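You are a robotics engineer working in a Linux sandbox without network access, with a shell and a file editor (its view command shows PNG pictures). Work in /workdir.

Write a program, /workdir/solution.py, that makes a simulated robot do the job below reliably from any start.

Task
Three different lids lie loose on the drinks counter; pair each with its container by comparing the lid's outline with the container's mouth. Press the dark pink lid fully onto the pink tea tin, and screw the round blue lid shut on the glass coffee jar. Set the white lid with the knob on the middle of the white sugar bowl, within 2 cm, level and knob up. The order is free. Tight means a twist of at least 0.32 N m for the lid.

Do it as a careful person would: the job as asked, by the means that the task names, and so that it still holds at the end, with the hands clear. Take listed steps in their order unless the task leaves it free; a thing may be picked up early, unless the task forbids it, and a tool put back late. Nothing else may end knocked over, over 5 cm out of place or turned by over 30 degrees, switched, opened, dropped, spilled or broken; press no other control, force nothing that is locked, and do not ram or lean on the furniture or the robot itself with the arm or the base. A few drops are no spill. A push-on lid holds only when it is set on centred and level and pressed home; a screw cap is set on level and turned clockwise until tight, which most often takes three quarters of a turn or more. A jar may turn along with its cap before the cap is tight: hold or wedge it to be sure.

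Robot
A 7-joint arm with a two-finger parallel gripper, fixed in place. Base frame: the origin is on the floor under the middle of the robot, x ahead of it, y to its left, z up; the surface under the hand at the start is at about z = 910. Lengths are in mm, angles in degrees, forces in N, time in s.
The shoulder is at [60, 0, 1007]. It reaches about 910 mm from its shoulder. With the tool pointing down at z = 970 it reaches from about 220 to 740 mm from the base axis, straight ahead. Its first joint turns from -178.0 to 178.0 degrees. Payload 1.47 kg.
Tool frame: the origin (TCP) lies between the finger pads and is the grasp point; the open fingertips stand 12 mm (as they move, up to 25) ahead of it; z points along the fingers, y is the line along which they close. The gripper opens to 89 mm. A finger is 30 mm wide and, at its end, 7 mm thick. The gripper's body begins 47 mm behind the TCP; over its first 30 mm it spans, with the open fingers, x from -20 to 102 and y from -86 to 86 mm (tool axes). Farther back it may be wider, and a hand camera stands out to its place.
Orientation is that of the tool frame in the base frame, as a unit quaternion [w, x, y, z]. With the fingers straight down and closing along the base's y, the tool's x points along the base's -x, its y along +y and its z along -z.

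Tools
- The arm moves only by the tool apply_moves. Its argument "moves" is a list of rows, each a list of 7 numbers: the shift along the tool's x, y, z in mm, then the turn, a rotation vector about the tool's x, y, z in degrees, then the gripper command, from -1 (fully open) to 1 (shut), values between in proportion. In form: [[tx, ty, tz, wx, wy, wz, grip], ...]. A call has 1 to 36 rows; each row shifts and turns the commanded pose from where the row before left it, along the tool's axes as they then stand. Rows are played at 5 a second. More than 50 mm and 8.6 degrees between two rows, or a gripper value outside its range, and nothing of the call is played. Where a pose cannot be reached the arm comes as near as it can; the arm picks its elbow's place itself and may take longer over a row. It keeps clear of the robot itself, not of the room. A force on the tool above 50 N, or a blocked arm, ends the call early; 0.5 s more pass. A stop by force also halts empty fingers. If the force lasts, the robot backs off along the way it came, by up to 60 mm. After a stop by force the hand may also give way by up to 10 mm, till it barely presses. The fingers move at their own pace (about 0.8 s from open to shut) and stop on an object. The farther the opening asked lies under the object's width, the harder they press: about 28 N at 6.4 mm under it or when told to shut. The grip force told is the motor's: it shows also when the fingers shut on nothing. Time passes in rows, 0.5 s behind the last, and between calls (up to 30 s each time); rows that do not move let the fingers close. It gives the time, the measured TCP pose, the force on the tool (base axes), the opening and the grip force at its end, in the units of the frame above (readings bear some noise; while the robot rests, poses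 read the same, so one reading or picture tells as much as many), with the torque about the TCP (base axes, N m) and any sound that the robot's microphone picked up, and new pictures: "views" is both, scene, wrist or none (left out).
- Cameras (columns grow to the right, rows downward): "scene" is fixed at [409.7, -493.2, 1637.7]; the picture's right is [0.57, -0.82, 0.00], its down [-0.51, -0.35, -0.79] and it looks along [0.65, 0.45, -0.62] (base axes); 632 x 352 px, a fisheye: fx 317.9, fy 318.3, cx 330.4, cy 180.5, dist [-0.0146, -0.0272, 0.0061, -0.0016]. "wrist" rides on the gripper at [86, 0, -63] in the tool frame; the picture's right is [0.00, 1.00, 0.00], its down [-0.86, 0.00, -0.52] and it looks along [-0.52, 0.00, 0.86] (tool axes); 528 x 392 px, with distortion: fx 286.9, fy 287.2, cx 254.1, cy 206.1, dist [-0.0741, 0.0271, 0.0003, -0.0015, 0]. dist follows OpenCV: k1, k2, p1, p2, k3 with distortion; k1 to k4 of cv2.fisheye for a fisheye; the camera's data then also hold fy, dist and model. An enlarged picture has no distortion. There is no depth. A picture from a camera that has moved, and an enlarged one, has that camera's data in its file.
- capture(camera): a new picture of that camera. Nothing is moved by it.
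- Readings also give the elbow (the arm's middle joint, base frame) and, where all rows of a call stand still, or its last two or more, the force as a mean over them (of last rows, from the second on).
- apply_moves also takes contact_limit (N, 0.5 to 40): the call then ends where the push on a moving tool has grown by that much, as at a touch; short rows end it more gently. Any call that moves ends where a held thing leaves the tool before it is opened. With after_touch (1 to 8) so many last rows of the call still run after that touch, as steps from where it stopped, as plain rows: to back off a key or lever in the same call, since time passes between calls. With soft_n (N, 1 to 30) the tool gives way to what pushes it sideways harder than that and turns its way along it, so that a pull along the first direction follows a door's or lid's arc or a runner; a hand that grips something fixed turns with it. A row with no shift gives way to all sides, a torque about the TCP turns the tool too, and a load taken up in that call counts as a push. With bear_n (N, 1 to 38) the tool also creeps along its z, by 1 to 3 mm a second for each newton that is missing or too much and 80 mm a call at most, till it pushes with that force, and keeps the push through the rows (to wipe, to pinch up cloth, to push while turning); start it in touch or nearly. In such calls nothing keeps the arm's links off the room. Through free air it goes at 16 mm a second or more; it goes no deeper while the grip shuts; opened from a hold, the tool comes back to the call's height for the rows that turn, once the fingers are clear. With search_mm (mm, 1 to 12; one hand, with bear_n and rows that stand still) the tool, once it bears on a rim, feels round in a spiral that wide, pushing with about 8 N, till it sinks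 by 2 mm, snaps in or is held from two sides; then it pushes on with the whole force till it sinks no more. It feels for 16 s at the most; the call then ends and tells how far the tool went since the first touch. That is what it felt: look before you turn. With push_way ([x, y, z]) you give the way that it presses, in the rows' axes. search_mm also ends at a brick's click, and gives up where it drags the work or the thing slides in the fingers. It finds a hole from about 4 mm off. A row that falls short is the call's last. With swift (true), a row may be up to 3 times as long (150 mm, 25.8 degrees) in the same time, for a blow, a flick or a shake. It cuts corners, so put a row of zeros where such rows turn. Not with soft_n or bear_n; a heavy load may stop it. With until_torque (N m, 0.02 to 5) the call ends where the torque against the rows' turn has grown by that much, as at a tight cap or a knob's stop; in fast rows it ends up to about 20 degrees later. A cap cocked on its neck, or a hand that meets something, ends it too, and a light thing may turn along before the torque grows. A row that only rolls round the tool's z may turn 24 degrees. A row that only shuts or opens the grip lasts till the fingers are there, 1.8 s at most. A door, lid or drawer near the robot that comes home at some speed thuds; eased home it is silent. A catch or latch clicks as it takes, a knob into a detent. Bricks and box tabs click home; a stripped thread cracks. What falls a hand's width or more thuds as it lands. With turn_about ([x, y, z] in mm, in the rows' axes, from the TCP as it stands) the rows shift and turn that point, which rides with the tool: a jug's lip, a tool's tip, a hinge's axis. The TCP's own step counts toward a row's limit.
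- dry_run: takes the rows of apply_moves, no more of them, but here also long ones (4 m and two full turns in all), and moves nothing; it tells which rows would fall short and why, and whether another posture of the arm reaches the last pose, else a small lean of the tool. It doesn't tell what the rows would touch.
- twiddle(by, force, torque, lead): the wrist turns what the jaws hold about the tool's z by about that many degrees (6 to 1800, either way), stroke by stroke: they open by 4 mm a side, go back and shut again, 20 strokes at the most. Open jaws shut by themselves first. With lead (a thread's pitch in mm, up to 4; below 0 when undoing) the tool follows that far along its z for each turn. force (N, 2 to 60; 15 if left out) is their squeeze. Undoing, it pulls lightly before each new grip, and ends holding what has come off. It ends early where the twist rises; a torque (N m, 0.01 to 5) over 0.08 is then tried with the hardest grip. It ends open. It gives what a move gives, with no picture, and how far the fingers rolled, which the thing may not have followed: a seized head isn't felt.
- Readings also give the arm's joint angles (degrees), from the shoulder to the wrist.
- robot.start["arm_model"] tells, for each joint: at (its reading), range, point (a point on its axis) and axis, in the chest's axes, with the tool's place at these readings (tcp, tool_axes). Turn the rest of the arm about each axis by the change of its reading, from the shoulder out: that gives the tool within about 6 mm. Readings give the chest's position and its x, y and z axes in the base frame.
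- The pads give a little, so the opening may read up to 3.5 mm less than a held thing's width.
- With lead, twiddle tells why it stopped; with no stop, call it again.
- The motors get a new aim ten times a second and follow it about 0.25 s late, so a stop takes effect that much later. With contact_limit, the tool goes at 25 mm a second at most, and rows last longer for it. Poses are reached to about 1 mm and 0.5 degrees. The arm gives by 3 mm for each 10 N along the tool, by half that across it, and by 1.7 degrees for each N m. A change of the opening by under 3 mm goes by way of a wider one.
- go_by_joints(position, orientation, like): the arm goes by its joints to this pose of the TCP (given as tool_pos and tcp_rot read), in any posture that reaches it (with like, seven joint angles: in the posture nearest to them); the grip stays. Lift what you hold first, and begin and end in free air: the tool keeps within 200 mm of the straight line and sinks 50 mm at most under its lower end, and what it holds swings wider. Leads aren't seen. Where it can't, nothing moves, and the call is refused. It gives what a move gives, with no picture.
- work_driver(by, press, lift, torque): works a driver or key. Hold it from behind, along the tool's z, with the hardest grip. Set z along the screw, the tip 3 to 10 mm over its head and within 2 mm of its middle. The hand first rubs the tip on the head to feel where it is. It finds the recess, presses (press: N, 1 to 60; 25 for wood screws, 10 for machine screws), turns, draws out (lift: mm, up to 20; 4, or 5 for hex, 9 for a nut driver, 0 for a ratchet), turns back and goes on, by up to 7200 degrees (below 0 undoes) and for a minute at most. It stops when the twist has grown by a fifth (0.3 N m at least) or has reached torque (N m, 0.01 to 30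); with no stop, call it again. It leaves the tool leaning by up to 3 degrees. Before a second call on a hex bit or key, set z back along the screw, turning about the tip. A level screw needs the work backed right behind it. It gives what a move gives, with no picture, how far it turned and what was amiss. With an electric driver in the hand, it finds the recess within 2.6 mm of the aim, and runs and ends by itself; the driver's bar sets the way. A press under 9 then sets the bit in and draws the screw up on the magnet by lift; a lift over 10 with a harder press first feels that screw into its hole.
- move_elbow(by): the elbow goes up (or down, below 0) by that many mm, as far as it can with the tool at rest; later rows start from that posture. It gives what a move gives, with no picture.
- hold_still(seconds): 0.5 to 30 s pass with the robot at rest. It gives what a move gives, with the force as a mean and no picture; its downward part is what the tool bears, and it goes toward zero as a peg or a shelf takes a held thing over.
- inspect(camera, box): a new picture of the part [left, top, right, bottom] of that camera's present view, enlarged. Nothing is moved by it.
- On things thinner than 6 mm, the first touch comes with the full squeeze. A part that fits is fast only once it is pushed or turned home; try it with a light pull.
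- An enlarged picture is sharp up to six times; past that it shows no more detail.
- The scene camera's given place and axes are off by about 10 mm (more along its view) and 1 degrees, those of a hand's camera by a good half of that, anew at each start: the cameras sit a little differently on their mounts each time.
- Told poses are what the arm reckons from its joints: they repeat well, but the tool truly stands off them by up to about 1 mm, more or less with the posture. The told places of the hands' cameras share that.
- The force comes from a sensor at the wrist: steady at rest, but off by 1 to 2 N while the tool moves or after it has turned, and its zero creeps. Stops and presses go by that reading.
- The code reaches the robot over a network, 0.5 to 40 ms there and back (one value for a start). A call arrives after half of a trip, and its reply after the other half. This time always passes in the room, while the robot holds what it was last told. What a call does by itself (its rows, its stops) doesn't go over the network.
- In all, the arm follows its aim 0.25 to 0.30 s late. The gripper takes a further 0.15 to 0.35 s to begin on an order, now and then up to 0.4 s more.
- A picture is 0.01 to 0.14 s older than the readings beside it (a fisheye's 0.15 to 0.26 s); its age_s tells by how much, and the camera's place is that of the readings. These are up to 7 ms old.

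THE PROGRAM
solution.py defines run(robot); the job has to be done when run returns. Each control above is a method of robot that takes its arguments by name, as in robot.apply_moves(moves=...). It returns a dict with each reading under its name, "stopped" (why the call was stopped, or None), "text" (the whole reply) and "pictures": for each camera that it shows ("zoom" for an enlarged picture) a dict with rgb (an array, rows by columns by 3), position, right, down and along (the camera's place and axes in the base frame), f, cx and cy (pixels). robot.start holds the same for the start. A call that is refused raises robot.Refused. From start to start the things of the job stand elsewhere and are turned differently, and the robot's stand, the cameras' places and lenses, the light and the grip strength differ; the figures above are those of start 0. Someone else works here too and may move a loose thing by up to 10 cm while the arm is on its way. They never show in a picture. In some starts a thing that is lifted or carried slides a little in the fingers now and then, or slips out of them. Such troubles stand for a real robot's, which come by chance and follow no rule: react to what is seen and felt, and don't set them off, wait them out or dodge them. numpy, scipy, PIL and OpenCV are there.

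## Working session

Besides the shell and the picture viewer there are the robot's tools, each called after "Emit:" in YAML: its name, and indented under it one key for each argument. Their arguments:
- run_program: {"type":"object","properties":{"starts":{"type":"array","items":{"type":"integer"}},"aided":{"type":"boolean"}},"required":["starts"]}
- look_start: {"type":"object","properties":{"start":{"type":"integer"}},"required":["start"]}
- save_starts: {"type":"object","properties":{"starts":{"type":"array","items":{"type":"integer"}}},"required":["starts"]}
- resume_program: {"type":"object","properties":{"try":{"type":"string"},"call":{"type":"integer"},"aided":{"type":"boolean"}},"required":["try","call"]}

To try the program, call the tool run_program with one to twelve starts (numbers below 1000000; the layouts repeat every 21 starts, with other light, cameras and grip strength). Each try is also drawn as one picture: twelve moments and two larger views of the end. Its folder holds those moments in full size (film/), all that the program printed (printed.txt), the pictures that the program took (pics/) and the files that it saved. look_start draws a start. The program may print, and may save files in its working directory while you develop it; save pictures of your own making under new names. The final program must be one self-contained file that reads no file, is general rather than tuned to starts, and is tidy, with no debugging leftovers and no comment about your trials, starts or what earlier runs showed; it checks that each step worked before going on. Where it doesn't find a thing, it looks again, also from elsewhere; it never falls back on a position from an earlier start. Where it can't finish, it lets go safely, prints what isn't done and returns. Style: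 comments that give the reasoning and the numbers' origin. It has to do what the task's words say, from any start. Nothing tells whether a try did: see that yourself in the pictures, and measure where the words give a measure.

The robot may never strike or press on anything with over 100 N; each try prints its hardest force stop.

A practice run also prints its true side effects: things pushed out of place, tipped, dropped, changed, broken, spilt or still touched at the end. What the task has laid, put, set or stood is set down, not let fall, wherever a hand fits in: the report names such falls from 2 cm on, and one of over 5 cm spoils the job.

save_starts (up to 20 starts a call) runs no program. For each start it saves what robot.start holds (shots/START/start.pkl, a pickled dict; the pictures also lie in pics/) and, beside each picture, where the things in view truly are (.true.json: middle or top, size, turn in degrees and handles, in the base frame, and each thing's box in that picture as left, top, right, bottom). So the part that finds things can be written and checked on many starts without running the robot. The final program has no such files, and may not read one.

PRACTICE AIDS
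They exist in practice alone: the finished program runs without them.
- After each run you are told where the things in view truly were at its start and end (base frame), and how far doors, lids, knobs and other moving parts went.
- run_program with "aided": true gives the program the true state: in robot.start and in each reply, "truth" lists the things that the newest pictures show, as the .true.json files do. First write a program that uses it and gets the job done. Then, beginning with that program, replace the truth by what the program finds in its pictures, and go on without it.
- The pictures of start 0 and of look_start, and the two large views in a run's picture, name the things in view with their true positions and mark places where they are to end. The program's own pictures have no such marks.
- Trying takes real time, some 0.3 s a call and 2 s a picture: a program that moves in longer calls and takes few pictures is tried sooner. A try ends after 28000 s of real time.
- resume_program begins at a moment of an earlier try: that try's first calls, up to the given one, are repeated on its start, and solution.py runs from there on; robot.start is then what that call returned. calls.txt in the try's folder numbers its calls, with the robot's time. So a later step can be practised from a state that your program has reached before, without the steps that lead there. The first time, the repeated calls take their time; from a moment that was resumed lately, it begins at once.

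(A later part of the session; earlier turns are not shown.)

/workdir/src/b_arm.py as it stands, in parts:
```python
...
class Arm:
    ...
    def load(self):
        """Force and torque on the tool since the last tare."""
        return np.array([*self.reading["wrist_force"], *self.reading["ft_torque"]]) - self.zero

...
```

Emit:
run_program:
  starts: [125,126,127,128,129,130,131,132,133,134,135]

```text
start 125: the program ran to its end; ended at 463 s after 280 calls; force stops 0; side effects: none; picture: runs/045_start125/film.png
truly, at the start (base frame, mm): tea tin middle [659.0, 345.0, 966.0], turned 79.0 degrees; sugar bowl lid middle [145.0, 414.0, 928.0], turned 179.0 degrees; sugar bowl middle [472.0, 354.0, 942.0], turned 23.0 degrees; coffee jar middle [617.0, 571.0, 991.0], turned 151.0 degrees; lid middle [247.0, 262.0, 923.0], turned 135.0 degrees; lid middle [375.0, 191.0, 919.0], turned 135.0 degrees; water jug middle [347.0, 615.0, 1015.0], turned -65.0 degrees; paper cup middle [64.0, 530.0, 965.0], turned -25.0 degrees; kitchen scale middle [544.0, 120.0, 919.0], turned -45.0 degrees
truly, at the end (base frame, mm): tea tin middle [659.0, 345.0, 966.0], turned 79.0 degrees; sugar bowl lid middle [390.0, 327.0, 986.0], turned 26.0 degrees; sugar bowl middle [390.0, 327.0, 942.0], turned 23.0 degrees; coffee jar middle [614.0, 570.0, 991.0], turned 142.0 degrees; kitchen scale tare button middle [523.0, 21.0, 929.0], slid to -0.0 (shut 0.0, open 2.0)
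truly, parts that move: third wall cupboard cupboard door turns from 0 (shut) to 94 (open) degrees: 0 at the start, 0 to 0 on the way, 0 at the end; kitchen scale tare button slides from 0 (shut) to 2 (open) mm: -0 at the start, -0 to -0 on the way, -0 at the end
Setback: the sugar bowl is not where it was
The pink lid has snapped home
The blue lid is tight at 0.44 N m
The white lid lies 0 mm off the bowl's middle

start 126: the program ran to its end; ended at 454 s after 284 calls; force stops 0; side effects: none; picture: runs/045_start126/film.png
truly, at the start (base frame, mm): tea tin middle [422.0, 469.0, 966.0], turned 110.0 degrees; sugar bowl lid middle [124.0, 409.0, 928.0], turned 164.0 degrees; sugar bowl middle [344.0, 320.0, 942.0], turned -46.0 degrees; coffee jar middle [568.0, 521.0, 991.0], turned 40.0 degrees; lid middle [178.0, 263.0, 923.0], turned 135.0 degrees; lid middle [305.0, 192.0, 919.0], turned 135.0 degrees
truly, at the end (base frame, mm): tea tin middle [422.0, 470.0, 966.0], turned 110.0 degrees; sugar bowl lid middle [265.0, 343.0, 986.0], turned 143.0 degrees; sugar bowl middle [264.0, 344.0, 942.0], turned -45.0 degrees; coffee jar middle [570.0, 520.0, 991.0], turned 25.0 degrees; kitchen scale tare button middle [523.0, 21.0, 929.0], slid to -0.0 (shut 0.0, open 2.0)
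truly, parts that move: third wall cupboard cupboard door turns from 0 (shut) to 94 (open) degrees: 0 at the start, 0 to 0 on the way, 0 at the end; kitchen scale tare button slides from 0 (shut) to 2 (open) mm: -0 at the start, -0 to -0 on the way, -0 at the end; left drinks counter cupboard door turns from 0 (shut) to 94 (open) degrees: 0 at the start, 0 to 0 on the way, 0 at the end
Setback: the sugar bowl is not where it was
The pink lid has snapped home
The blue lid is tight at 0.47 N m
The white lid lies 1 mm off the bowl's middle

start 127: the program ran to its end; ended at 318 s after 209 calls; force stops 0; side effects: none; picture: runs/045_start127/film.png
truly, at the start (base frame, mm): tea tin middle [711.0, 388.0, 966.0], turned -167.0 degrees; sugar bowl lid middle [305.0, 382.0, 928.0], turned 134.0 degrees; sugar bowl middle [226.0, 279.0, 942.0], turned 173.0 degrees; coffee jar middle [544.0, 192.0, 991.0], turned -30.0 degrees; paper cup middle [169.0, 425.0, 965.0], turned -25.0 degrees; sponge middle [262.0, 587.0, 926.0]; water jug middle [451.0, 510.0, 1015.0], turned -65.0 degrees; lid middle [353.0, 156.0, 923.0], turned 135.0 degrees; spray bottle trigger middle [363.0, 726.0, 1135.0], turned to -0.0 degrees (shut 0.0, open 20.0)
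truly, at the end (base frame, mm): tea tin middle [710.0, 388.0, 966.0], turned -167.0 degrees; sugar bowl lid middle [226.0, 280.0, 986.0], turned 166.0 degrees; sugar bowl middle [226.0, 279.0, 942.0], turned 173.0 degrees; coffee jar middle [544.0, 191.0, 991.0], turned -37.0 degrees; lid middle [544.0, 191.0, 1064.0], turned -137.0 degrees
truly, parts that move: spray bottle trigger turns from 0 (shut) to 20 (open) degrees: -0 at the start, -0 to -0 on the way, -0 at the end; second wall cupboard cupboard door turns from 0 (shut) to 94 (open) degrees: 0 at the start, 0 to 0 on the way, 0 at the end; kitchen scale tare button slides from 0 (shut) to 2 (open) mm: -0 at the start, -0 to -0 on the way, -0 at the end; left drinks counter cupboard door turns from 0 (shut) to 94 (open) degrees: 0 at the start, 0 to 0 on the way, 0 at the end
The white lid lies 0 mm off the bowl's middle
The pink lid has snapped home
The blue lid is tight at 0.44 N m

start 128: the program ran to its end; ended at 490 s after 303 calls; force stops 0; side effects: none; picture: runs/045_start128/film.png
truly, at the start (base frame, mm): tea tin middle [523.0, 351.0, 966.0], turned -130.0 degrees; sugar bowl lid middle [180.0, 449.0, 928.0], turned -179.0 degrees; sugar bowl middle [325.0, 394.0, 942.0], turned 34.0 degrees; coffee jar middle [523.0, 614.0, 991.0], turned 11.0 degrees; lid middle [312.0, 199.0, 919.0], turned 135.0 degrees; lid middle [185.0, 269.0, 923.0], turned 135.0 degrees; kitchen scale middle [544.0, 120.0, 919.0], turned -45.0 degrees; kitchen scale tare button middle [523.0, 21.0, 929.0], slid to -0.0 (shut 0.0, open 2.0); water jug middle [283.0, 623.0, 1015.0], turned -65.0 degrees
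truly, at the end (base frame, mm): tea tin middle [522.0, 351.0, 966.0], turned -129.0 degrees; sugar bowl lid middle [324.0, 394.0, 986.0], turned -79.0 degrees; sugar bowl middle [325.0, 394.0, 942.0], turned 34.0 degrees; coffee jar middle [525.0, 616.0, 991.0], turned 3.0 degrees; kitchen scale tare button middle [523.0, 21.0, 929.0], slid to -0.0 (shut 0.0, open 2.0)
truly, parts that move: kitchen scale tare button slides from 0 (shut) to 2 (open) mm: -0 at the start, -0 to -0 on the way, -0 at the end; third wall cupboard cupboard door turns from 0 (shut) to 94 (open) degrees: 0 at the start, 0 to 0 on the way, 0 at the end
Setback: stopped in row 1: the held thing left the tool; the commanded pose is now the measured one
The pink lid has snapped home
The blue lid is tight at 0.45 N m
The white lid lies 0 mm off the bowl's middle

start 129: the program ran to its end; ended at 442 s after 287 calls; force stops 0; side effects: none; picture: runs/045_start129/film.png
truly, at the start (base frame, mm): tea tin middle [718.0, 148.0, 966.0], turned -106.0 degrees; sugar bowl lid middle [284.0, 178.0, 928.0], turned -162.0 degrees; sugar bowl middle [417.0, 301.0, 942.0], turned 20.0 degrees; coffee jar middle [715.0, 411.0, 991.0], turned 138.0 degrees; lid middle [547.0, 18.0, 919.0], turned 135.0 degrees; lid middle [420.0, 89.0, 923.0], turned 135.0 degrees
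truly, at the end (base frame, mm): tea tin middle [718.0, 148.0, 966.0], turned -106.0 degrees; sugar bowl lid middle [417.0, 301.0, 986.0], turned 159.0 degrees; sugar bowl middle [417.0, 301.0, 942.0], turned 20.0 degrees; coffee jar middle [715.0, 412.0, 991.0], turned 137.0 degrees
truly, parts that move: second wall cupboard cupboard door turns from 0 (shut) to 94 (open) degrees: 0 at the start, 0 to 0 on the way, 0 at the end; kitchen scale tare button slides from 0 (shut) to 2 (open) mm: -0 at the start, -0 to -0 on the way, -0 at the end; left drinks counter cupboard door turns from 0 (shut) to 94 (open) degrees: 0 at the start, 0 to 0 on the way, 0 at the end
Setback: a pose was out of reach
The white lid lies 1 mm off the bowl's middle
The pink lid has snapped home
The blue lid is tight at 0.43 N m

start 130: the program ran to its end; ended at 367 s after 233 calls; force stops 0; side effects: none; picture: runs/045_start130/film.png
truly, at the start (base frame, mm): tea tin middle [488.0, 498.0, 966.0], turned -32.0 degrees; sugar bowl lid middle [132.0, 580.0, 928.0], turned 140.0 degrees; sugar bowl middle [29.0, 671.0, 942.0], turned 137.0 degrees; coffee jar middle [242.0, 658.0, 991.0], turned -144.0 degrees; lid middle [42.0, 467.0, 923.0], turned 135.0 degrees; lid middle [170.0, 396.0, 919.0], turned 135.0 degrees
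truly, at the end (base frame, mm): tea tin middle [488.0, 498.0, 966.0], turned -32.0 degrees; sugar bowl lid middle [30.0, 671.0, 986.0], turned 150.0 degrees; sugar bowl middle [29.0, 671.0, 942.0], turned 137.0 degrees; coffee jar middle [240.0, 659.0, 991.0], turned -146.0 degrees; lid middle [240.0, 659.0, 1064.0], turned -141.0 degrees; kitchen scale tare button middle [310.0, 233.0, 929.0], slid to -0.0 (shut 0.0, open 2.0); kitchen scale middle [332.0, 332.0, 919.0], turned -45.0 degrees
truly, parts that move: kitchen scale tare button slides from 0 (shut) to 2 (open) mm: -0 at the start, -0 to -0 on the way, -0 at the end; right wall cupboard cupboard door turns from 0 (shut) to 94 (open) degrees: 0 at the start, 0 to 0 on the way, 0 at the end
The white lid lies 1 mm off the bowl's middle
The pink lid has snapped home
The blue lid is tight at 0.44 N m

start 131: the program ran to its end; ended at 496 s after 312 calls; force stops 0; side effects: none; picture: runs/045_start131/film.png
truly, at the start (base frame, mm): tea tin middle [810.0, 116.0, 966.0], turned -76.0 degrees; sugar bowl lid middle [293.0, 175.0, 928.0], turned -176.0 degrees; sugar bowl middle [382.0, 274.0, 942.0], turned -125.0 degrees; coffee jar middle [575.0, 303.0, 991.0], turned 35.0 degrees; lid middle [352.0, 83.0, 923.0], turned 135.0 degrees; lid middle [479.0, 13.0, 919.0], turned 135.0 degrees
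truly, at the end (base frame, mm): tea tin middle [810.0, 116.0, 966.0], turned -76.0 degrees; sugar bowl lid middle [382.0, 274.0, 986.0], turned 98.0 degrees; sugar bowl middle [382.0, 274.0, 942.0], turned -125.0 degrees; coffee jar middle [553.0, 288.0, 991.0], turned 32.0 degrees
truly, parts that move: second wall cupboard cupboard door turns from 0 (shut) to 94 (open) degrees: 0 at the start, 0 to 0 on the way, 0 at the end; spray bottle trigger turns from 0 (shut) to 20 (open) degrees: -0 at the start, -0 to -0 on the way, -0 at the end; left drinks counter cupboard door turns from 0 (shut) to 94 (open) degrees: 0 at the start, 0 to 0 on the way, 0 at the end; kitchen scale tare button slides from 0 (shut) to 2 (open) mm: -0 at the start, -0 to -0 on the way, -0 at the end
The white lid lies 0 mm off the bowl's middle
Setback: stopped in row 10: the held thing left the tool; the commanded pose is now the measured one
The blue lid is tight at 0.45 N m
Setback: stopped in row 2: the arm was blocked; the commanded pose is now the measured one
The pink lid has snapped home

start 132: the program ran to its end; ended at 573 s after 358 calls; force stops 0; side effects: none; picture: runs/045_start132/film.png
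truly, at the start (base frame, mm): tea tin middle [483.0, 431.0, 966.0], turned -4.0 degrees; sugar bowl lid middle [144.0, 506.0, 928.0], turned -28.0 degrees; sugar bowl middle [210.0, 397.0, 942.0], turned -13.0 degrees; coffee jar middle [523.0, 551.0, 991.0], turned -140.0 degrees; lid middle [182.0, 267.0, 923.0], turned 135.0 degrees; lid middle [310.0, 197.0, 919.0], turned 135.0 degrees
truly, at the end (base frame, mm): tea tin middle [482.0, 429.0, 966.0], turned -4.0 degrees; sugar bowl lid middle [210.0, 397.0, 986.0], turned -54.0 degrees; sugar bowl middle [210.0, 397.0, 942.0], turned -13.0 degrees; coffee jar middle [520.0, 550.0, 991.0], turned -139.0 degrees
truly, parts that move: third wall cupboard cupboard door turns from 0 (shut) to 94 (open) degrees: 0 at the start, 0 to 0 on the way, 0 at the end; kitchen scale tare button slides from 0 (shut) to 2 (open) mm: -0 at the start, -0 to -0 on the way, -0 at the end; spray bottle trigger turns from 0 (shut) to 20 (open) degrees: -0 at the start, -0 to -0 on the way, -0 at the end
The white lid lies 0 mm off the bowl's middle
The pink lid has snapped home
The blue lid is tight at 0.44 N m
Setback: the coffee jar did not come up with the hand
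Setback: the coffee jar slipped on its way

start 133: the program ran to its end; ended at 425 s after 258 calls; force stops 0; side effects: none; picture: runs/045_start133/film.png
truly, at the start (base frame, mm): tea tin middle [582.0, 268.0, 966.0], turned -28.0 degrees; sugar bowl lid middle [269.0, 213.0, 928.0], turned 91.0 degrees; sugar bowl middle [395.0, 291.0, 942.0], turned 141.0 degrees; coffee jar middle [726.0, 295.0, 991.0], turned -92.0 degrees; lid middle [418.0, 91.0, 923.0], turned 135.0 degrees; paper cup middle [234.0, 360.0, 965.0], turned -25.0 degrees; lid middle [545.0, 21.0, 919.0], turned 135.0 degrees
truly, at the end (base frame, mm): tea tin middle [581.0, 267.0, 966.0], turned -28.0 degrees; sugar bowl lid middle [396.0, 291.0, 986.0], turned 71.0 degrees; sugar bowl middle [395.0, 291.0, 942.0], turned 141.0 degrees; coffee jar middle [724.0, 296.0, 991.0], turned -101.0 degrees
truly, parts that move: second wall cupboard cupboard door turns from 0 (shut) to 94 (open) degrees: 0 at the start, 0 to 0 on the way, 0 at the end; kitchen scale tare button slides from 0 (shut) to 2 (open) mm: -0 at the start, -0 to -0 on the way, -0 at the end; left drinks counter cupboard door turns from 0 (shut) to 94 (open) degrees: 0 at the start, 0 to 0 on the way, 0 at the end; right drinks counter cupboard door turns from 0 (shut) to 94 (open) degrees: 0 at the start, 0 to 0 on the way, 0 at the end
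The white lid lies 1 mm off the bowl's middle
The pink lid has snapped home
The blue lid is tight at 0.44 N m

start 134: the program ran to its end; ended at 401 s after 257 calls; force stops 0; side effects: none; picture: runs/045_start134/film.png
truly, at the start (base frame, mm): tea tin middle [445.0, 250.0, 966.0], turned 49.0 degrees; sugar bowl lid middle [124.0, 433.0, 928.0], turned 156.0 degrees; sugar bowl middle [371.0, 441.0, 942.0], turned 34.0 degrees; coffee jar middle [551.0, 439.0, 991.0], turned 164.0 degrees; lid middle [193.0, 278.0, 923.0], turned 135.0 degrees; paper cup middle [9.0, 547.0, 965.0], turned -25.0 degrees; water jug middle [292.0, 632.0, 1015.0], turned -65.0 degrees; lid middle [320.0, 207.0, 919.0], turned 135.0 degrees
truly, at the end (base frame, mm): tea tin middle [445.0, 250.0, 966.0], turned 49.0 degrees; sugar bowl lid middle [371.0, 442.0, 986.0], turned 129.0 degrees; sugar bowl middle [371.0, 441.0, 942.0], turned 34.0 degrees; coffee jar middle [551.0, 439.0, 991.0], turned 160.0 degrees; lid middle [445.0, 250.0, 1017.0], turned -131.0 degrees; kitchen scale tare button middle [523.0, 21.0, 929.0], slid to -0.0 (shut 0.0, open 2.0)
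truly, parts that move: third wall cupboard cupboard door turns from 0 (shut) to 94 (open) degrees: 0 at the start, 0 to 0 on the way, 0 at the end; kitchen scale tare button slides from 0 (shut) to 2 (open) mm: -0 at the start, -0 to -0 on the way, -0 at the end; left drinks counter cupboard door turns from 0 (shut) to 94 (open) degrees: 0 at the start, 0 to 0 on the way, 0 at the end
The white lid lies 1 mm off the bowl's middle
The pink lid has snapped home
The blue lid is tight at 0.44 N m

start 135: the program ran to its end; ended at 521 s after 324 calls; force stops 0; side effects: none; picture: runs/045_start135/film.png
truly, at the start (base frame, mm): tea tin middle [687.0, 374.0, 966.0], turned 136.0 degrees; sugar bowl lid middle [289.0, 508.0, 928.0], turned -15.0 degrees; sugar bowl middle [430.0, 385.0, 942.0], turned -58.0 degrees; coffee jar middle [638.0, 540.0, 991.0], turned -163.0 degrees; kitchen scale tare button middle [593.0, -50.0, 929.0], slid to -0.0 (shut 0.0, open 2.0); lid middle [448.0, 194.0, 919.0], turned 135.0 degrees; kitchen scale middle [615.0, 49.0, 919.0], turned -45.0 degrees; lid middle [321.0, 264.0, 923.0], turned 135.0 degrees
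truly, at the end (base frame, mm): tea tin middle [686.0, 374.0, 966.0], turned 136.0 degrees; sugar bowl lid middle [504.0, 339.0, 986.0], turned -72.0 degrees; sugar bowl middle [503.0, 338.0, 942.0], turned -56.0 degrees; coffee jar middle [637.0, 542.0, 991.0], turned -173.0 degrees; paper cup middle [137.0, 533.0, 965.0], turned -25.0 degrees
truly, parts that move: kitchen scale tare button slides from 0 (shut) to 2 (open) mm: -0 at the start, -0 to -0 on the way, -0 at the end; spray bottle trigger turns from 0 (shut) to 20 (open) degrees: -0 at the start, -0 to -0 on the way, -0 at the end
Setback: the sugar bowl is not where it was
The pink lid has snapped home
Setback: the coffee jar did not come up with the hand
The white lid lies 1 mm off the bowl's middle
The blue lid is tight at 0.43 N m
```

```bash
cd /workdir; cp solution.py final_v2.py; sed -n 185,290p runs/045_start131/calls.txt | sed 's/ s apply_moves/m/; s/ s capture/C/; s/ s hold_still/H/' | tr '\n' ';'; echo; sed -n 1,62p runs/045_start129/calls.txt | sed 's/ s apply_moves/m/; s/ s capture/C/; s/ s hold_still/H/' | tr '\n' ';'; ls runs/045_start131/pics | tail -3
```

```text
185 291.3m;186 292.3m;187 293.7m;188 294.8m;189 296.5m;190 298.3m;191 299.6m;192 299.6C;193 303.2m;194 304.2 s go_by_joints;195 307.0m;196 307.0C;197 308.4m;198 308.4C;199 309.8m;200 309.8C;201 311.8m;202 311.9C;203 316.7m;204 316.7C;205 318.1m;206 318.1C;207 329.4m;208 330.4m;209 333.6m;210 333.6C;211 336.8m;212 336.8C;213 340.0m;214 340.0C;215 345.8m;216 348.0m;217 351.6m;218 352.9m;219 354.9m;220 359.2m;221 359.3C;222 362.7m;223 362.7C;224 363.7m;225 366.0m;226 367.0H;227 369.1m;228 370.1m;229 376.5m;230 376.5C;231 377.5m;232 378.4m;233 379.4H;234 382.4m;235 383.8m;236 385.3m;237 386.9m;238 386.9C;239 387.9m;240 388.8m;241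 390.6m;242 391.6H;243 393.8m;244 394.8m;245 396.4m;246 397.3m;247 398.3m;248 399.7m;249 400.8H;250 402.5m;251 404.0m;252 407.7m;253 410.5m;254 410.5C;255 411.9m;256 411.9C;257 413.3m;258 413.3C;259 414.8m;260 414.8C;261 416.2m;262 416.2C;263 418.1m;264 418.1C;265 424.6m;266 424.6C;267 436.5m;268 437.8m;269 441.8m;270 441.8C;271 444.3m;272 444.3C;273 446.8m;274 446.8C;275 450.2m;276 452.1m;277 454.7m;278 456.4m;279 458.6m;280 460.3m;281 460.3C;282 461.3m;283 462.3m;284 463.8m;285 464.8H;286 467.3m;287 468.2m;288 469.1m;289 470.1m;290 471.1m;
1 5.8m;2 8.9m;3 9.0C;4 10.4m;5 10.5C;6 12.0m;7 12.0C;8 13.5m;9 13.5C;10 15.1m;11 15.1C;12 16.7m;13 16.8C;14 18.3m;15 18.4C;16 20.4m;17 20.4C;18 21.4m;19 22.4H;20 23.4m;21 24.4m;22 25.4m;23 25.5C;24 27.3m;25 27.4C;26 28.8m;27 28.9C;28 30.4m;29 30.4C;30 31.9m;31 31.9C;32 33.6m;33 33.6C;34 35.1m;35 35.2C;36 37.8m;37 42.2m;38 42.2C;39 45.0m;40 45.1C;41 52.9m;42 53.9m;43 53.9C;44 56.7m;45 56.8C;46 59.6m;47 59.6C;48 63.4 s go_by_joints;49 82.5m;50 82.5C;51 85.2m;52 85.2C;53 86.3m;54 88.5m;55 89.5H;56 91.3m;57 92.3m;58 96.0m;59 96.0C;60 97.1m;61 98.1m;62 99.1H;349_wrist.png
351_wrist.json
351_wrist.png
```

View /workdir/runs/045_start131/film.png

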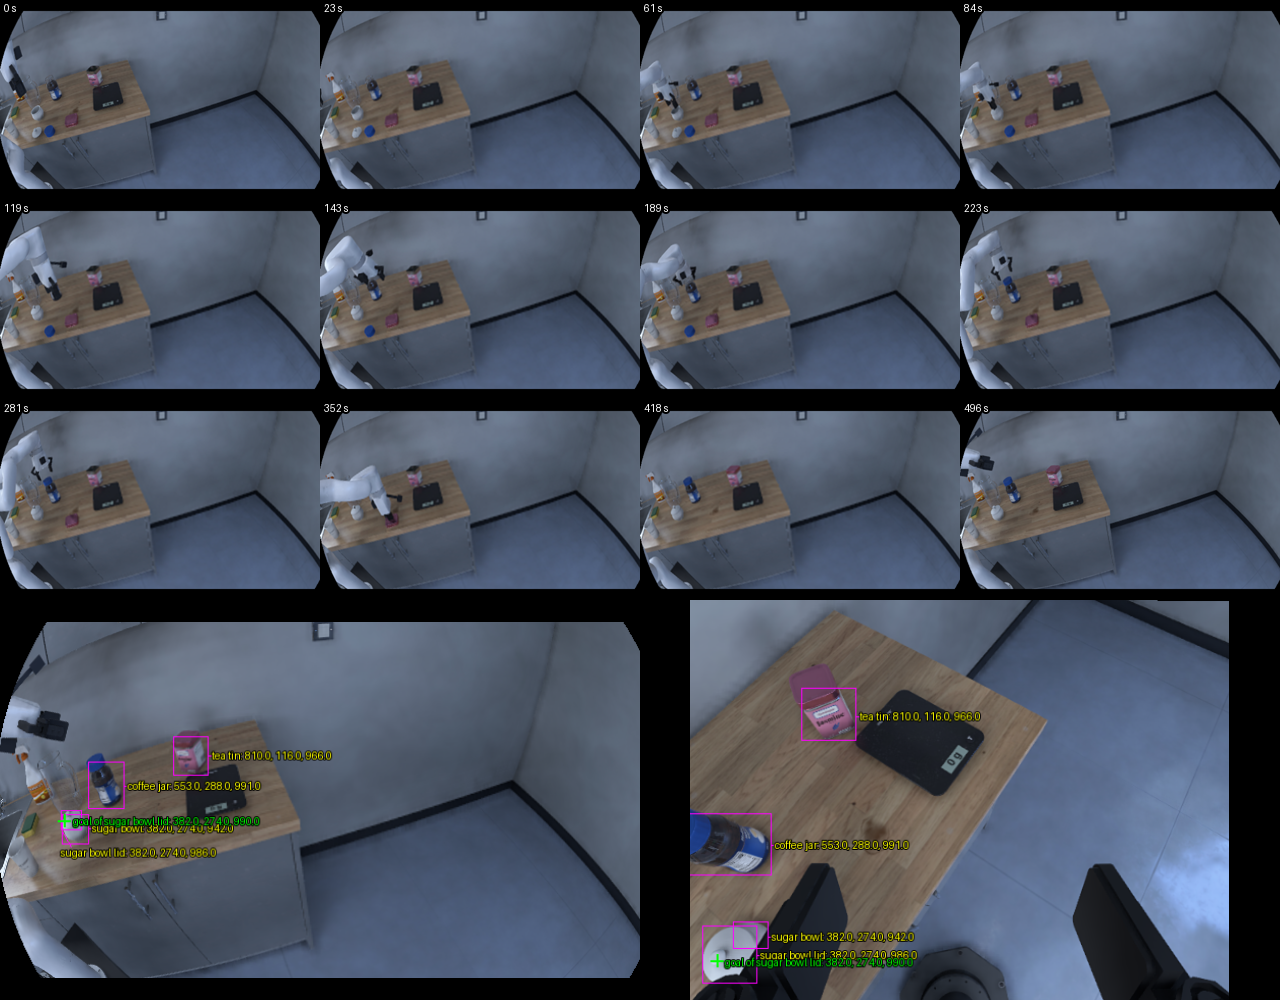

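```bash
cd /workdir; cat > solution.py <<'E'
def run(robot):
    print(robot.start['text'][:900])
E
python3 - <<'E'
import pickle
L=pickle.load(open('/workdir/runs/041_start110/log.pkl','rb'))
print([ (j['range']) for j in L[0]['reply']['arm_model']['joints']] if 'joints' in L[0]['reply']['arm_model'] else L[0]['reply']['arm_model'])
for i in range(80,102):
    r=L[i]['reply']
    if 'elbow' in r: print(i,L[i]['stack'][-2:],r['tool_pos'],r['wrist_force'],r['joint angles'],r['elbow'])
E
```

```text
{'at': [-97.96, -45.64, 32.24, 78.75, 34.2, 137.03, 132.08], 'range': [[-175.0, 175.0], [-116.0, 118.0], [-175.0, 175.0], [-3.0, 181.0], [-175.0, 175.0], [-95.0, 178.0], [-175.0, 175.0]], 'point': [[60.0, 0.0, 0.0], [60.0, 0.0, 0.0], [89.0, 207.5, 204.8], [112.5, 172.8, 236.6], [269.8, 62.4, 530.5], [269.8, 62.4, 530.5], [320.9, 6.5, 433.2]], 'axis': [[0.0, 0.0, 1.0], [0.9904, -0.1385, 0.0], [0.099, 0.7081, 0.6991], [0.8893, 0.2522, -0.3814], [0.4572, -0.5088, 0.7295], [0.7412, 0.6713, 0.0037], [0.0005, 0.0049, -1.0]], 'slides': [False, False, False, False, False, False, False], 'tcp': [321.0, 7.3, 283.4], 'tool_axes': [[-1.0, -0.0015, -0.0006], [-0.0015, 1.0, 0.0049], [0.0005, 0.0049, -1.0]]}
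80 ['settle', 'move'] [811.2, 119.6, 1054.6] [0.0, 0.1, -0.1] [5.9, 38.4, 4.1, 59.8, 0.3, 52.4, -6.1] [282.0, 27.1, 1203.9]
81 ['settle', 'move'] [811.0, 118.7, 1054.6] [0.4, -0.2, 0.1] [5.8, 38.4, 4.2, 59.9, 0.4, 52.3, -6.2] [281.0, 26.1, 1203.9]
82 ['sink', 'tare'] [811.1, 118.8, 1054.6] [0.3, -0.1, 0.1] [5.8, 38.4, 4.2, 59.9, 0.4, 52.3, -6.2] [281.0, 26.1, 1203.9]
83 ['lower', 'move'] [810.9, 118.8, 1031.2] [-0.2, 0.0, 0.6] [5.7, 38.0, 4.2, 64.4, 0.4, 48.2, -6.3] [280.1, 26.1, 1206.0]
84 ['release', 'grip'] [810.9, 118.9, 1031.1] [-0.3, 0.3, -0.3] [5.7, 38.0, 4.2, 64.4, 0.4, 48.2, -6.3] [280.1, 26.1, 1206.0]
85 ['release', 'move'] [788.7, 112.8, 1069.8] [-0.1, 0.3, 0.0] [5.1, 31.9, 4.4, 67.8, 0.8, 50.8, -6.5] [257.8, 21.9, 1228.0]
86 ['travel', 'move'] [808.5, 117.1, 1073.2] [-0.2, 0.3, -0.4] [5.7, 37.9, 4.2, 57.8, 0.6, 54.8, -5.7] [280.0, 26.1, 1206.0]
88 ['settle', 'move'] [812.6, 118.5, 1065.5] [0.3, 0.0, -0.1] [5.6, 39.0, 4.4, 57.3, 0.7, 54.1, -6.3] [284.2, 25.8, 1201.9]
89 ['settle', 'move'] [812.4, 118.5, 1063.9] [-0.1, 0.2, -0.4] [5.9, 38.4, 4.1, 58.6, 0.2, 53.0, -6.2] [282.1, 26.9, 1204.0]
90 ['fingertips_on', 'grip'] [813.6, 118.7, 1064.1] [-0.2, 0.1, -0.4] [5.9, 38.8, 4.1, 58.0, 0.2, 53.2, -6.2] [283.1, 26.9, 1203.0]
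91 ['fingertips_on', 'tare'] [813.6, 118.7, 1064.2] [-0.3, 0.2, -0.4] [5.9, 38.8, 4.1, 58.0, 0.2, 53.2, -6.2] [283.1, 26.9, 1203.0]
92 ['lower', 'move'] [812.9, 118.6, 1052.3] [0.0, -0.1, 1.0] [5.8, 38.3, 4.2, 60.7, 0.3, 51.0, -6.2] [281.0, 26.0, 1205.0]
93 ['comply', 'nudge'] [813.0, 118.4, 1051.9] [0.0, 0.5, 6.3] [5.6, 38.1, 4.4, 61.2, 0.6, 50.5, -6.4] [281.1, 24.8, 1205.1]
94 ['comply', 'nudge'] [813.1, 118.5, 1050.2] [-2.0, 0.1, 14.6] [5.3, 37.7, 4.5, 62.7, 0.9, 48.9, -6.6] [278.9, 24.8, 1207.1]
95 ['comply', 'nudge'] [812.3, 118.3, 1050.6] [-1.3, 0.6, 22.6] [5.3, 36.7, 4.6, 64.6, 0.9, 47.1, -6.7] [275.9, 24.0, 1211.1]
96 ['comply', 'nudge'] [812.4, 118.3, 1050.4] [-1.8, 0.3, 26.6] [5.2, 36.8, 4.6, 64.6, 1.0, 47.0, -6.7] [275.9, 23.9, 1210.0]
97 ['comply', 'nudge'] [812.3, 118.3, 1050.4] [-0.7, 0.3, 28.0] [5.2, 36.5, 4.7, 65.2, 1.0, 46.4, -6.7] [275.0, 23.9, 1210.9]
98 ['comply', 'nudge'] [812.7, 118.2, 1050.8] [1.3, -0.1, 14.9] [5.3, 37.6, 4.5, 62.6, 0.8, 49.1, -6.6] [279.2, 25.0, 1207.0]
99 ['comply', 'nudge'] [813.1, 118.4, 1051.0] [2.0, 0.2, 7.1] [5.4, 38.2, 4.5, 61.3, 0.7, 50.4, -6.4] [281.1, 25.0, 1205.0]
100 ['comply', 'nudge'] [813.4, 118.3, 1051.2] [0.3, 0.1, 3.9] [5.4, 39.0, 4.5, 59.6, 0.8, 52.0, -6.4] [283.9, 25.1, 1202.0]
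101 ['comply', 'nudge'] [813.5, 118.2, 1051.3] [0.7, 0.0, 3.0] [5.4, 39.2, 4.5, 59.2, 0.8, 52.4, -6.4] [284.0, 25.0, 1200.9]
```

Emit:
resume_program:
  try: "045_start131"
  call: 248

```text
start 131: the program ran to its end; ended at 400 s after 0 calls; force stops 0; side effects: tea tin/cap is still touched; picture: runs/046_start131/film.png
truly, at the start (base frame, mm): tea tin middle [810.0, 116.0, 966.0], turned -76.0 degrees; sugar bowl lid middle [293.0, 175.0, 928.0], turned -176.0 degrees; sugar bowl middle [382.0, 274.0, 942.0], turned -125.0 degrees; coffee jar middle [575.0, 303.0, 991.0], turned 35.0 degrees; lid middle [352.0, 83.0, 923.0], turned 135.0 degrees; lid middle [479.0, 13.0, 919.0], turned 135.0 degrees
truly, at the end (base frame, mm): tea tin middle [810.0, 116.0, 967.0], turned -76.0 degrees; sugar bowl lid middle [382.0, 274.0, 986.0], turned 98.0 degrees; sugar bowl middle [382.0, 274.0, 942.0], turned -125.0 degrees; coffee jar middle [553.0, 288.0, 991.0], turned 32.0 degrees; lid middle [810.0, 116.0, 1017.0], turned -166.0 degrees; kitchen scale middle [721.0, -57.0, 919.0], turned -45.0 degrees; lid middle [553.0, 288.0, 1064.0], turned -109.0 degrees
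truly, parts that move: second wall cupboard cupboard door turns from 0 (shut) to 94 (open) degrees: 0 at the start, 0 to 0 on the way, 0 at the end; left drinks counter cupboard door turns from 0 (shut) to 94 (open) degrees: 0 at the start, 0 to 0 on the way, 0 at the end; kitchen scale tare button slides from 0 (shut) to 2 (open) mm: -0 at the start, -0 to -0 on the way, -0 at the end
time: 399.7
tool_pos: [811.7, 115.5, 1054.4]
tcp_rot: [-0.034, 0.952, 0.115, 0.283]
wrist_force: [-1.2, -0.7, 2.6]
ft_torque: [0.01, 0.05, 0.0]
opening: 43.2
grip_force: 0.0
joint angles: [17.9, 36.0, -15.3, 66.7, 16.8, 46.1, -14.0]
elbow: [267.1, 51.9, 1214.0]
joints allow a turn about the tool's z of: [200.0, -180.0]
chest position: [-0.2, -0.1, 1007.1]
chest axes: [[1.0, 0.0, 0.0001], [0.0, 1.0, 0.0], [-0.0001, 0.0, 1.0]]
stops so far: 1
stopped in row 2: the arm was blocked; the commanded pose is now the measured one
```

Emit:
resume_program:
  try: "045_start131"
  call: 247

```text
start 131: the program ran to its end; ended at 398 s after 0 calls; force stops 0; side effects: tea tin/cap is still touched; picture: runs/047_start131/film.png
truly, at the start (base frame, mm): tea tin middle [810.0, 116.0, 966.0], turned -76.0 degrees; sugar bowl lid middle [293.0, 175.0, 928.0], turned -176.0 degrees; sugar bowl middle [382.0, 274.0, 942.0], turned -125.0 degrees; coffee jar middle [575.0, 303.0, 991.0], turned 35.0 degrees; lid middle [352.0, 83.0, 923.0], turned 135.0 degrees; lid middle [479.0, 13.0, 919.0], turned 135.0 degrees
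truly, at the end (base frame, mm): tea tin middle [810.0, 116.0, 966.0], turned -76.0 degrees; sugar bowl lid middle [382.0, 274.0, 986.0], turned 98.0 degrees; sugar bowl middle [382.0, 274.0, 942.0], turned -125.0 degrees; coffee jar middle [553.0, 288.0, 991.0], turned 32.0 degrees; lid middle [810.0, 116.0, 1017.0], turned -166.0 degrees; kitchen scale middle [721.0, -57.0, 919.0], turned -45.0 degrees; lid middle [553.0, 288.0, 1064.0], turned -109.0 degrees
truly, parts that move: second wall cupboard cupboard door turns from 0 (shut) to 94 (open) degrees: 0 at the start, 0 to 0 on the way, 0 at the end; left drinks counter cupboard door turns from 0 (shut) to 94 (open) degrees: 0 at the start, 0 to 0 on the way, 0 at the end; kitchen scale tare button slides from 0 (shut) to 2 (open) mm: -0 at the start, -0 to -0 on the way, -0 at the end
time: 398.3
tool_pos: [811.5, 115.3, 1053.2]
tcp_rot: [-0.034, 0.952, 0.116, 0.281]
wrist_force: [-0.8, -0.1, 27.7]
ft_torque: [0.02, -0.05, -0.01]
opening: 45.5
grip_force: 5.7
joint angles: [17.9, 36.3, -15.5, 66.3, 17.1, 46.4, -14.2]
elbow: [268.1, 52.9, 1213.0]
joints allow a turn about the tool's z of: [200.0, -180.0]
chest position: [-0.7, -0.2, 1007.0]
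chest axes: [[1.0, 0.0, 0.0008], [0.0, 1.0, 0.0001], [-0.0008, -0.0001, 1.0]]
```

Emit:
resume_program:
  try: "045_start129"
  call: 18

```text
start 129: the program ran to its end; ended at 21 s after 0 calls; force stops 0; side effects: none; picture: runs/048_start129/film.png
truly, at the start (base frame, mm): tea tin middle [718.0, 148.0, 966.0], turned -106.0 degrees; sugar bowl lid middle [284.0, 178.0, 928.0], turned -162.0 degrees; sugar bowl middle [417.0, 301.0, 942.0], turned 20.0 degrees; coffee jar middle [715.0, 411.0, 991.0], turned 138.0 degrees; lid middle [547.0, 18.0, 919.0], turned 135.0 degrees; lid middle [420.0, 89.0, 923.0], turned 135.0 degrees
truly, at the end (base frame, mm): tea tin middle [718.0, 148.0, 966.0], turned -106.0 degrees; sugar bowl lid middle [284.0, 178.0, 928.0], turned -162.0 degrees; sugar bowl middle [417.0, 301.0, 942.0], turned 20.0 degrees; coffee jar middle [715.0, 411.0, 991.0], turned 138.0 degrees; paper cup middle [236.0, 358.0, 965.0], turned -25.0 degrees
time: 21.4
tool_pos: [152.5, 321.2, 1317.0]
tcp_rot: [-0.296, 0.607, 0.69, 0.261]
wrist_force: [2.2, 1.1, 1.2]
ft_torque: [-0.24, 0.22, 0.26]
opening: 88.7
grip_force: 0.2
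joint angles: [-83.8, -71.3, 9.8, 111.7, 129.0, 169.9, -56.0]
elbow: [41.1, 260.1, 1150.1]
out of reach, approached as far as the arm can: row 1 (row 1: the arm would meet the robot's body; short by 8.0 mm and 2.0 degrees)
joints allow a turn about the tool's z of: [20.0, 0.0]
chest position: [0.1, -0.0, 1007.0]
chest axes: [[1.0, 0.0, 0.0], [0.0, 1.0, 0.0], [0.0, 0.0, 1.0]]
```

```bash
cd /workdir; cp final_v2.py solution.py; cmp solution.py runs/045_start135/solution.py && echo same
```

```text
same
```

Emit:
run_program:
  starts: [136,137,138,139,140,141,142,143,144,145]

```text
start 136: the program ran to its end; ended at 419 s after 254 calls; force stops 0; side effects: none; picture: runs/049_start136/film.png
truly, at the start (base frame, mm): tea tin middle [597.0, 175.0, 966.0], turned -42.0 degrees; sugar bowl lid middle [282.0, 319.0, 928.0], turned -176.0 degrees; sugar bowl middle [505.0, 304.0, 942.0], turned 23.0 degrees; coffee jar middle [677.0, 298.0, 991.0], turned -52.0 degrees; lid middle [390.0, 190.0, 923.0], turned 135.0 degrees; paper cup middle [206.0, 458.0, 965.0], turned -25.0 degrees; lid middle [518.0, 119.0, 919.0], turned 135.0 degrees
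truly, at the end (base frame, mm): tea tin middle [597.0, 175.0, 966.0], turned -42.0 degrees; sugar bowl lid middle [506.0, 304.0, 986.0], turned 164.0 degrees; sugar bowl middle [505.0, 304.0, 942.0], turned 23.0 degrees; coffee jar middle [680.0, 299.0, 991.0], turned -55.0 degrees; lid middle [597.0, 175.0, 1017.0], turned 138.0 degrees
truly, parts that move: kitchen scale tare button slides from 0 (shut) to 2 (open) mm: -0 at the start, -0 to -0 on the way, -0 at the end
The white lid lies 0 mm off the bowl's middle
The pink lid has snapped home
The blue lid is tight at 0.42 N m

start 137: the program ran to its end; ended at 431 s after 275 calls; force stops 0; side effects: none; picture: runs/049_start137/film.png
truly, at the start (base frame, mm): tea tin middle [386.0, -598.0, 966.0], turned 3.0 degrees; sugar bowl lid middle [334.0, -159.0, 928.0], turned 69.0 degrees; sugar bowl middle [320.0, -440.0, 942.0], turned -162.0 degrees; coffee jar middle [598.0, -605.0, 991.0], turned 153.0 degrees; kitchen scale tare button middle [20.0, -523.0, 929.0], slid to -0.0 (shut 0.0, open 2.0); lid middle [196.0, -369.0, 919.0], turned 45.0 degrees; kitchen scale middle [120.0, -544.0, 919.0], turned -135.0 degrees
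truly, at the end (base frame, mm): tea tin middle [386.0, -598.0, 966.0], turned 3.0 degrees; sugar bowl lid middle [319.0, -440.0, 986.0], turned -9.0 degrees; sugar bowl middle [320.0, -440.0, 942.0], turned -162.0 degrees; coffee jar middle [590.0, -594.0, 991.0], turned 150.0 degrees; kitchen scale tare button middle [20.0, -523.0, 929.0], slid to -0.0 (shut 0.0, open 2.0)
truly, parts that move: kitchen scale tare button slides from 0 (shut) to 2 (open) mm: -0 at the start, -0 to -0 on the way, -0 at the end; right drinks counter cupboard door turns from 0 (shut) to 94 (open) degrees: 0 at the start, 0 to 0 on the way, 0 at the end
The white lid lies 1 mm off the bowl's middle
The pink lid has snapped home
The blue lid is tight at 0.46 N m

start 138: the program ran to its end; ended at 409 s after 250 calls; force stops 0; side effects: none; picture: runs/049_start138/film.png
truly, at the start (base frame, mm): tea tin middle [549.0, -248.0, 966.0], turned -17.0 degrees; sugar bowl lid middle [645.0, 93.0, 928.0], turned -39.0 degrees; sugar bowl middle [698.0, -15.0, 942.0], turned -112.0 degrees; coffee jar middle [688.0, -395.0, 991.0], turned 137.0 degrees; lid middle [540.0, -31.0, 923.0], turned 45.0 degrees; lid middle [469.0, -158.0, 919.0], turned 45.0 degrees; kitchen scale middle [332.0, -332.0, 919.0], turned -135.0 degrees; kitchen scale tare button middle [233.0, -310.0, 929.0], slid to -0.0 (shut 0.0, open 2.0)
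truly, at the end (base frame, mm): tea tin middle [548.0, -247.0, 966.0], turned -17.0 degrees; sugar bowl lid middle [698.0, -15.0, 986.0], turned -124.0 degrees; sugar bowl middle [698.0, -15.0, 942.0], turned -112.0 degrees; coffee jar middle [691.0, -394.0, 991.0], turned 133.0 degrees; kitchen scale tare button middle [233.0, -310.0, 929.0], slid to -0.0 (shut 0.0, open 2.0); kitchen scale middle [332.0, -332.0, 919.0], turned -135.0 degrees
truly, parts that move: kitchen scale tare button slides from 0 (shut) to 2 (open) mm: -0 at the start, -0 to -0 on the way, -0 at the end; spray bottle trigger turns from 0 (shut) to 20 (open) degrees: -0 at the start, -0 to -0 on the way, -0 at the end
The white lid lies 0 mm off the bowl's middle
The pink lid has snapped home
The blue lid is tight at 0.46 N m

start 139: the program ran to its end; ended at 470 s after 294 calls; force stops 0; side effects: none; picture: runs/049_start139/film.png
truly, at the start (base frame, mm): tea tin middle [646.0, 308.0, 966.0], turned 86.0 degrees; sugar bowl lid middle [182.0, 404.0, 928.0], turned -138.0 degrees; sugar bowl middle [469.0, 421.0, 942.0], turned 139.0 degrees; coffee jar middle [620.0, 527.0, 991.0], turned -62.0 degrees; kitchen scale tare button middle [593.0, -50.0, 929.0], slid to -0.0 (shut 0.0, open 2.0); lid middle [441.0, 186.0, 919.0], turned 135.0 degrees; kitchen scale middle [615.0, 49.0, 919.0], turned -45.0 degrees; lid middle [313.0, 257.0, 923.0], turned 135.0 degrees
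truly, at the end (base frame, mm): tea tin middle [645.0, 308.0, 966.0], turned 86.0 degrees; sugar bowl lid middle [425.0, 383.0, 986.0], turned -75.0 degrees; sugar bowl middle [426.0, 382.0, 942.0], turned 138.0 degrees; coffee jar middle [619.0, 529.0, 991.0], turned -69.0 degrees
truly, parts that move: kitchen scale tare button slides from 0 (shut) to 2 (open) mm: -0 at the start, -0 to -0 on the way, -0 at the end
Setback: the sugar bowl is not where it was
The pink lid has snapped home
The blue lid is tight at 0.42 N m
The white lid lies 1 mm off the bowl's middle

start 140: the program ran to its end; ended at 418 s after 260 calls; force stops 0; side effects: none; picture: runs/049_start140/film.png
truly, at the start (base frame, mm): tea tin middle [634.0, 286.0, 966.0], turned 28.0 degrees; sugar bowl lid middle [221.0, 499.0, 928.0], turned 33.0 degrees; sugar bowl middle [327.0, 398.0, 942.0], turned -94.0 degrees; coffee jar middle [567.0, 382.0, 991.0], turned 7.0 degrees; lid middle [368.0, 197.0, 919.0], turned 135.0 degrees; lid middle [241.0, 268.0, 923.0], turned 135.0 degrees
truly, at the end (base frame, mm): tea tin middle [633.0, 286.0, 966.0], turned 28.0 degrees; sugar bowl lid middle [328.0, 399.0, 986.0], turned -14.0 degrees; sugar bowl middle [327.0, 398.0, 942.0], turned -94.0 degrees; coffee jar middle [570.0, 380.0, 991.0], turned 5.0 degrees; kitchen scale tare button middle [523.0, 21.0, 929.0], slid to -0.0 (shut 0.0, open 2.0)
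truly, parts that move: third wall cupboard cupboard door turns from 0 (shut) to 94 (open) degrees: 0 at the start, 0 to 0 on the way, 0 at the end; kitchen scale tare button slides from 0 (shut) to 2 (open) mm: -0 at the start, -0 to -0 on the way, -0 at the end; right drinks counter cupboard door turns from 0 (shut) to 94 (open) degrees: 0 at the start, 0 to 0 on the way, 0 at the end
The white lid lies 1 mm off the bowl's middle
The pink lid has snapped home
The blue lid is tight at 0.45 N m

start 141: the program ran to its end; ended at 436 s after 250 calls; force stops 0; side effects: none; picture: runs/049_start141/film.png
truly, at the start (base frame, mm): tea tin middle [588.0, -351.0, 966.0], turned 58.0 degrees; sugar bowl lid middle [634.0, 92.0, 928.0], turned 52.0 degrees; sugar bowl middle [720.0, -246.0, 942.0], turned 117.0 degrees; coffee jar middle [712.0, -444.0, 991.0], turned -103.0 degrees; lid middle [541.0, -32.0, 923.0], turned 45.0 degrees; lid middle [470.0, -159.0, 919.0], turned 45.0 degrees
truly, at the end (base frame, mm): tea tin middle [589.0, -351.0, 966.0], turned 59.0 degrees; sugar bowl lid middle [719.0, -246.0, 986.0], turned 23.0 degrees; sugar bowl middle [720.0, -246.0, 942.0], turned 117.0 degrees; coffee jar middle [708.0, -445.0, 991.0], turned -106.0 degrees; kitchen scale tare button middle [233.0, -310.0, 929.0], slid to -0.0 (shut 0.0, open 2.0); kitchen scale middle [332.0, -332.0, 919.0], turned -135.0 degrees
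truly, parts that move: kitchen scale tare button slides from 0 (shut) to 2 (open) mm: -0 at the start, -0 to -0 on the way, -0 at the end
The white lid lies 0 mm off the bowl's middle
The pink lid has snapped home
The blue lid is tight at 0.43 N m

start 142: the program ran to its end; ended at 413 s after 256 calls; force stops 0; side effects: none; picture: runs/049_start142/film.png
truly, at the start (base frame, mm): tea tin middle [658.0, 308.0, 966.0], turned 43.0 degrees; sugar bowl lid middle [161.0, 479.0, 928.0], turned 134.0 degrees; sugar bowl middle [269.0, 332.0, 942.0], turned 20.0 degrees; coffee jar middle [477.0, 542.0, 991.0], turned -86.0 degrees; kitchen scale tare button middle [523.0, 21.0, 929.0], slid to -0.0 (shut 0.0, open 2.0); kitchen scale middle [544.0, 120.0, 919.0], turned -45.0 degrees; lid middle [303.0, 190.0, 919.0], turned 135.0 degrees; lid middle [176.0, 261.0, 923.0], turned 135.0 degrees
truly, at the end (base frame, mm): tea tin middle [657.0, 308.0, 966.0], turned 43.0 degrees; sugar bowl lid middle [270.0, 332.0, 986.0], turned 102.0 degrees; sugar bowl middle [269.0, 332.0, 942.0], turned 20.0 degrees; coffee jar middle [474.0, 539.0, 991.0], turned -86.0 degrees; kitchen scale tare button middle [523.0, 21.0, 929.0], slid to -0.0 (shut 0.0, open 2.0)
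truly, parts that move: kitchen scale tare button slides from 0 (shut) to 2 (open) mm: -0 at the start, -0 to -0 on the way, -0 at the end; third wall cupboard cupboard door turns from 0 (shut) to 94 (open) degrees: 0 at the start, 0 to 0 on the way, 0 at the end; left drinks counter cupboard door turns from 0 (shut) to 94 (open) degrees: 0 at the start, 0 to 0 on the way, 0 at the end
The white lid lies 1 mm off the bowl's middle
The pink lid has snapped home
The blue lid is tight at 0.44 N m

start 143: the program ran to its end; ended at 459 s after 286 calls; force stops 0; side effects: none; picture: runs/049_start143/film.png
truly, at the start (base frame, mm): tea tin middle [573.0, 221.0, 966.0], turned -172.0 degrees; sugar bowl lid middle [160.0, 297.0, 928.0], turned 8.0 degrees; sugar bowl middle [286.0, 392.0, 942.0], turned 76.0 degrees; coffee jar middle [616.0, 520.0, 991.0], turned -70.0 degrees; lid middle [385.0, 131.0, 919.0], turned 135.0 degrees; kitchen scale tare button middle [593.0, -50.0, 929.0], slid to -0.0 (shut 0.0, open 2.0); kitchen scale middle [615.0, 49.0, 919.0], turned -45.0 degrees; lid middle [258.0, 202.0, 923.0], turned 135.0 degrees
truly, at the end (base frame, mm): tea tin middle [572.0, 221.0, 966.0], turned -172.0 degrees; sugar bowl lid middle [227.0, 380.0, 986.0], turned 2.0 degrees; sugar bowl middle [228.0, 379.0, 942.0], turned 77.0 degrees; coffee jar middle [615.0, 521.0, 991.0], turned -74.0 degrees; kitchen scale tare button middle [593.0, -50.0, 929.0], slid to -0.0 (shut 0.0, open 2.0)
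truly, parts that move: kitchen scale tare button slides from 0 (shut) to 2 (open) mm: -0 at the start, -0 to -0 on the way, -0 at the end; spray bottle trigger turns from 0 (shut) to 20 (open) degrees: -0 at the start, -0 to -0 on the way, -0 at the end; left drinks counter cupboard door turns from 0 (shut) to 94 (open) degrees: 0 at the start, 0 to 0 on the way, 0 at the end
Setback: the sugar bowl is not where it was
The pink lid has snapped home
The blue lid is tight at 0.44 N m
The white lid lies 0 mm off the bowl's middle

start 144: the program ran to its end; ended at 408 s after 263 calls; force stops 0; side effects: none; picture: runs/049_start144/film.png
truly, at the start (base frame, mm): tea tin middle [25.0, -707.0, 966.0], turned 171.0 degrees; sugar bowl lid middle [417.0, -335.0, 928.0], turned 175.0 degrees; sugar bowl middle [291.0, -565.0, 942.0], turned -47.0 degrees; coffee jar middle [439.0, -511.0, 991.0], turned -68.0 degrees; kitchen scale tare button middle [-155.0, -384.0, 929.0], slid to -0.0 (shut 0.0, open 2.0); kitchen scale middle [-100.0, -470.0, 919.0], turned 180.0 degrees; lid middle [157.0, -400.0, 919.0], turned 0.0 degrees
truly, at the end (base frame, mm): tea tin middle [25.0, -707.0, 966.0], turned 171.0 degrees; sugar bowl lid middle [291.0, -565.0, 986.0], turned 121.0 degrees; sugar bowl middle [291.0, -565.0, 942.0], turned -47.0 degrees; coffee jar middle [440.0, -509.0, 991.0], turned -81.0 degrees; kitchen scale tare button middle [-155.0, -384.0, 929.0], slid to -0.0 (shut 0.0, open 2.0)
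truly, parts that move: kitchen scale tare button slides from 0 (shut) to 2 (open) mm: -0 at the start, -0 to -0 on the way, -0 at the end
The white lid lies 1 mm off the bowl's middle
The pink lid has snapped home
The blue lid is tight at 0.46 N m

start 145: the program ran to its end; ended at 479 s after 298 calls; force stops 0; side effects: none; picture: runs/049_start145/film.png
truly, at the start (base frame, mm): tea tin middle [574.0, 249.0, 966.0], turned -116.0 degrees; sugar bowl lid middle [220.0, 370.0, 928.0], turned 16.0 degrees; sugar bowl middle [369.0, 331.0, 942.0], turned -80.0 degrees; coffee jar middle [566.0, 489.0, 991.0], turned -145.0 degrees; lid middle [432.0, 134.0, 919.0], turned 135.0 degrees
truly, at the end (base frame, mm): tea tin middle [573.0, 249.0, 966.0], turned -116.0 degrees; sugar bowl lid middle [405.0, 261.0, 986.0], turned -60.0 degrees; sugar bowl middle [404.0, 261.0, 942.0], turned -81.0 degrees; coffee jar middle [567.0, 489.0, 991.0], turned -148.0 degrees
truly, parts that move: kitchen scale tare button slides from 0 (shut) to 2 (open) mm: -0 at the start, -0 to -0 on the way, -0 at the end
Setback: the sugar bowl is not where it was
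The pink lid has snapped home
The blue lid is tight at 0.44 N m
The white lid lies 0 mm off the bowl's middle
```

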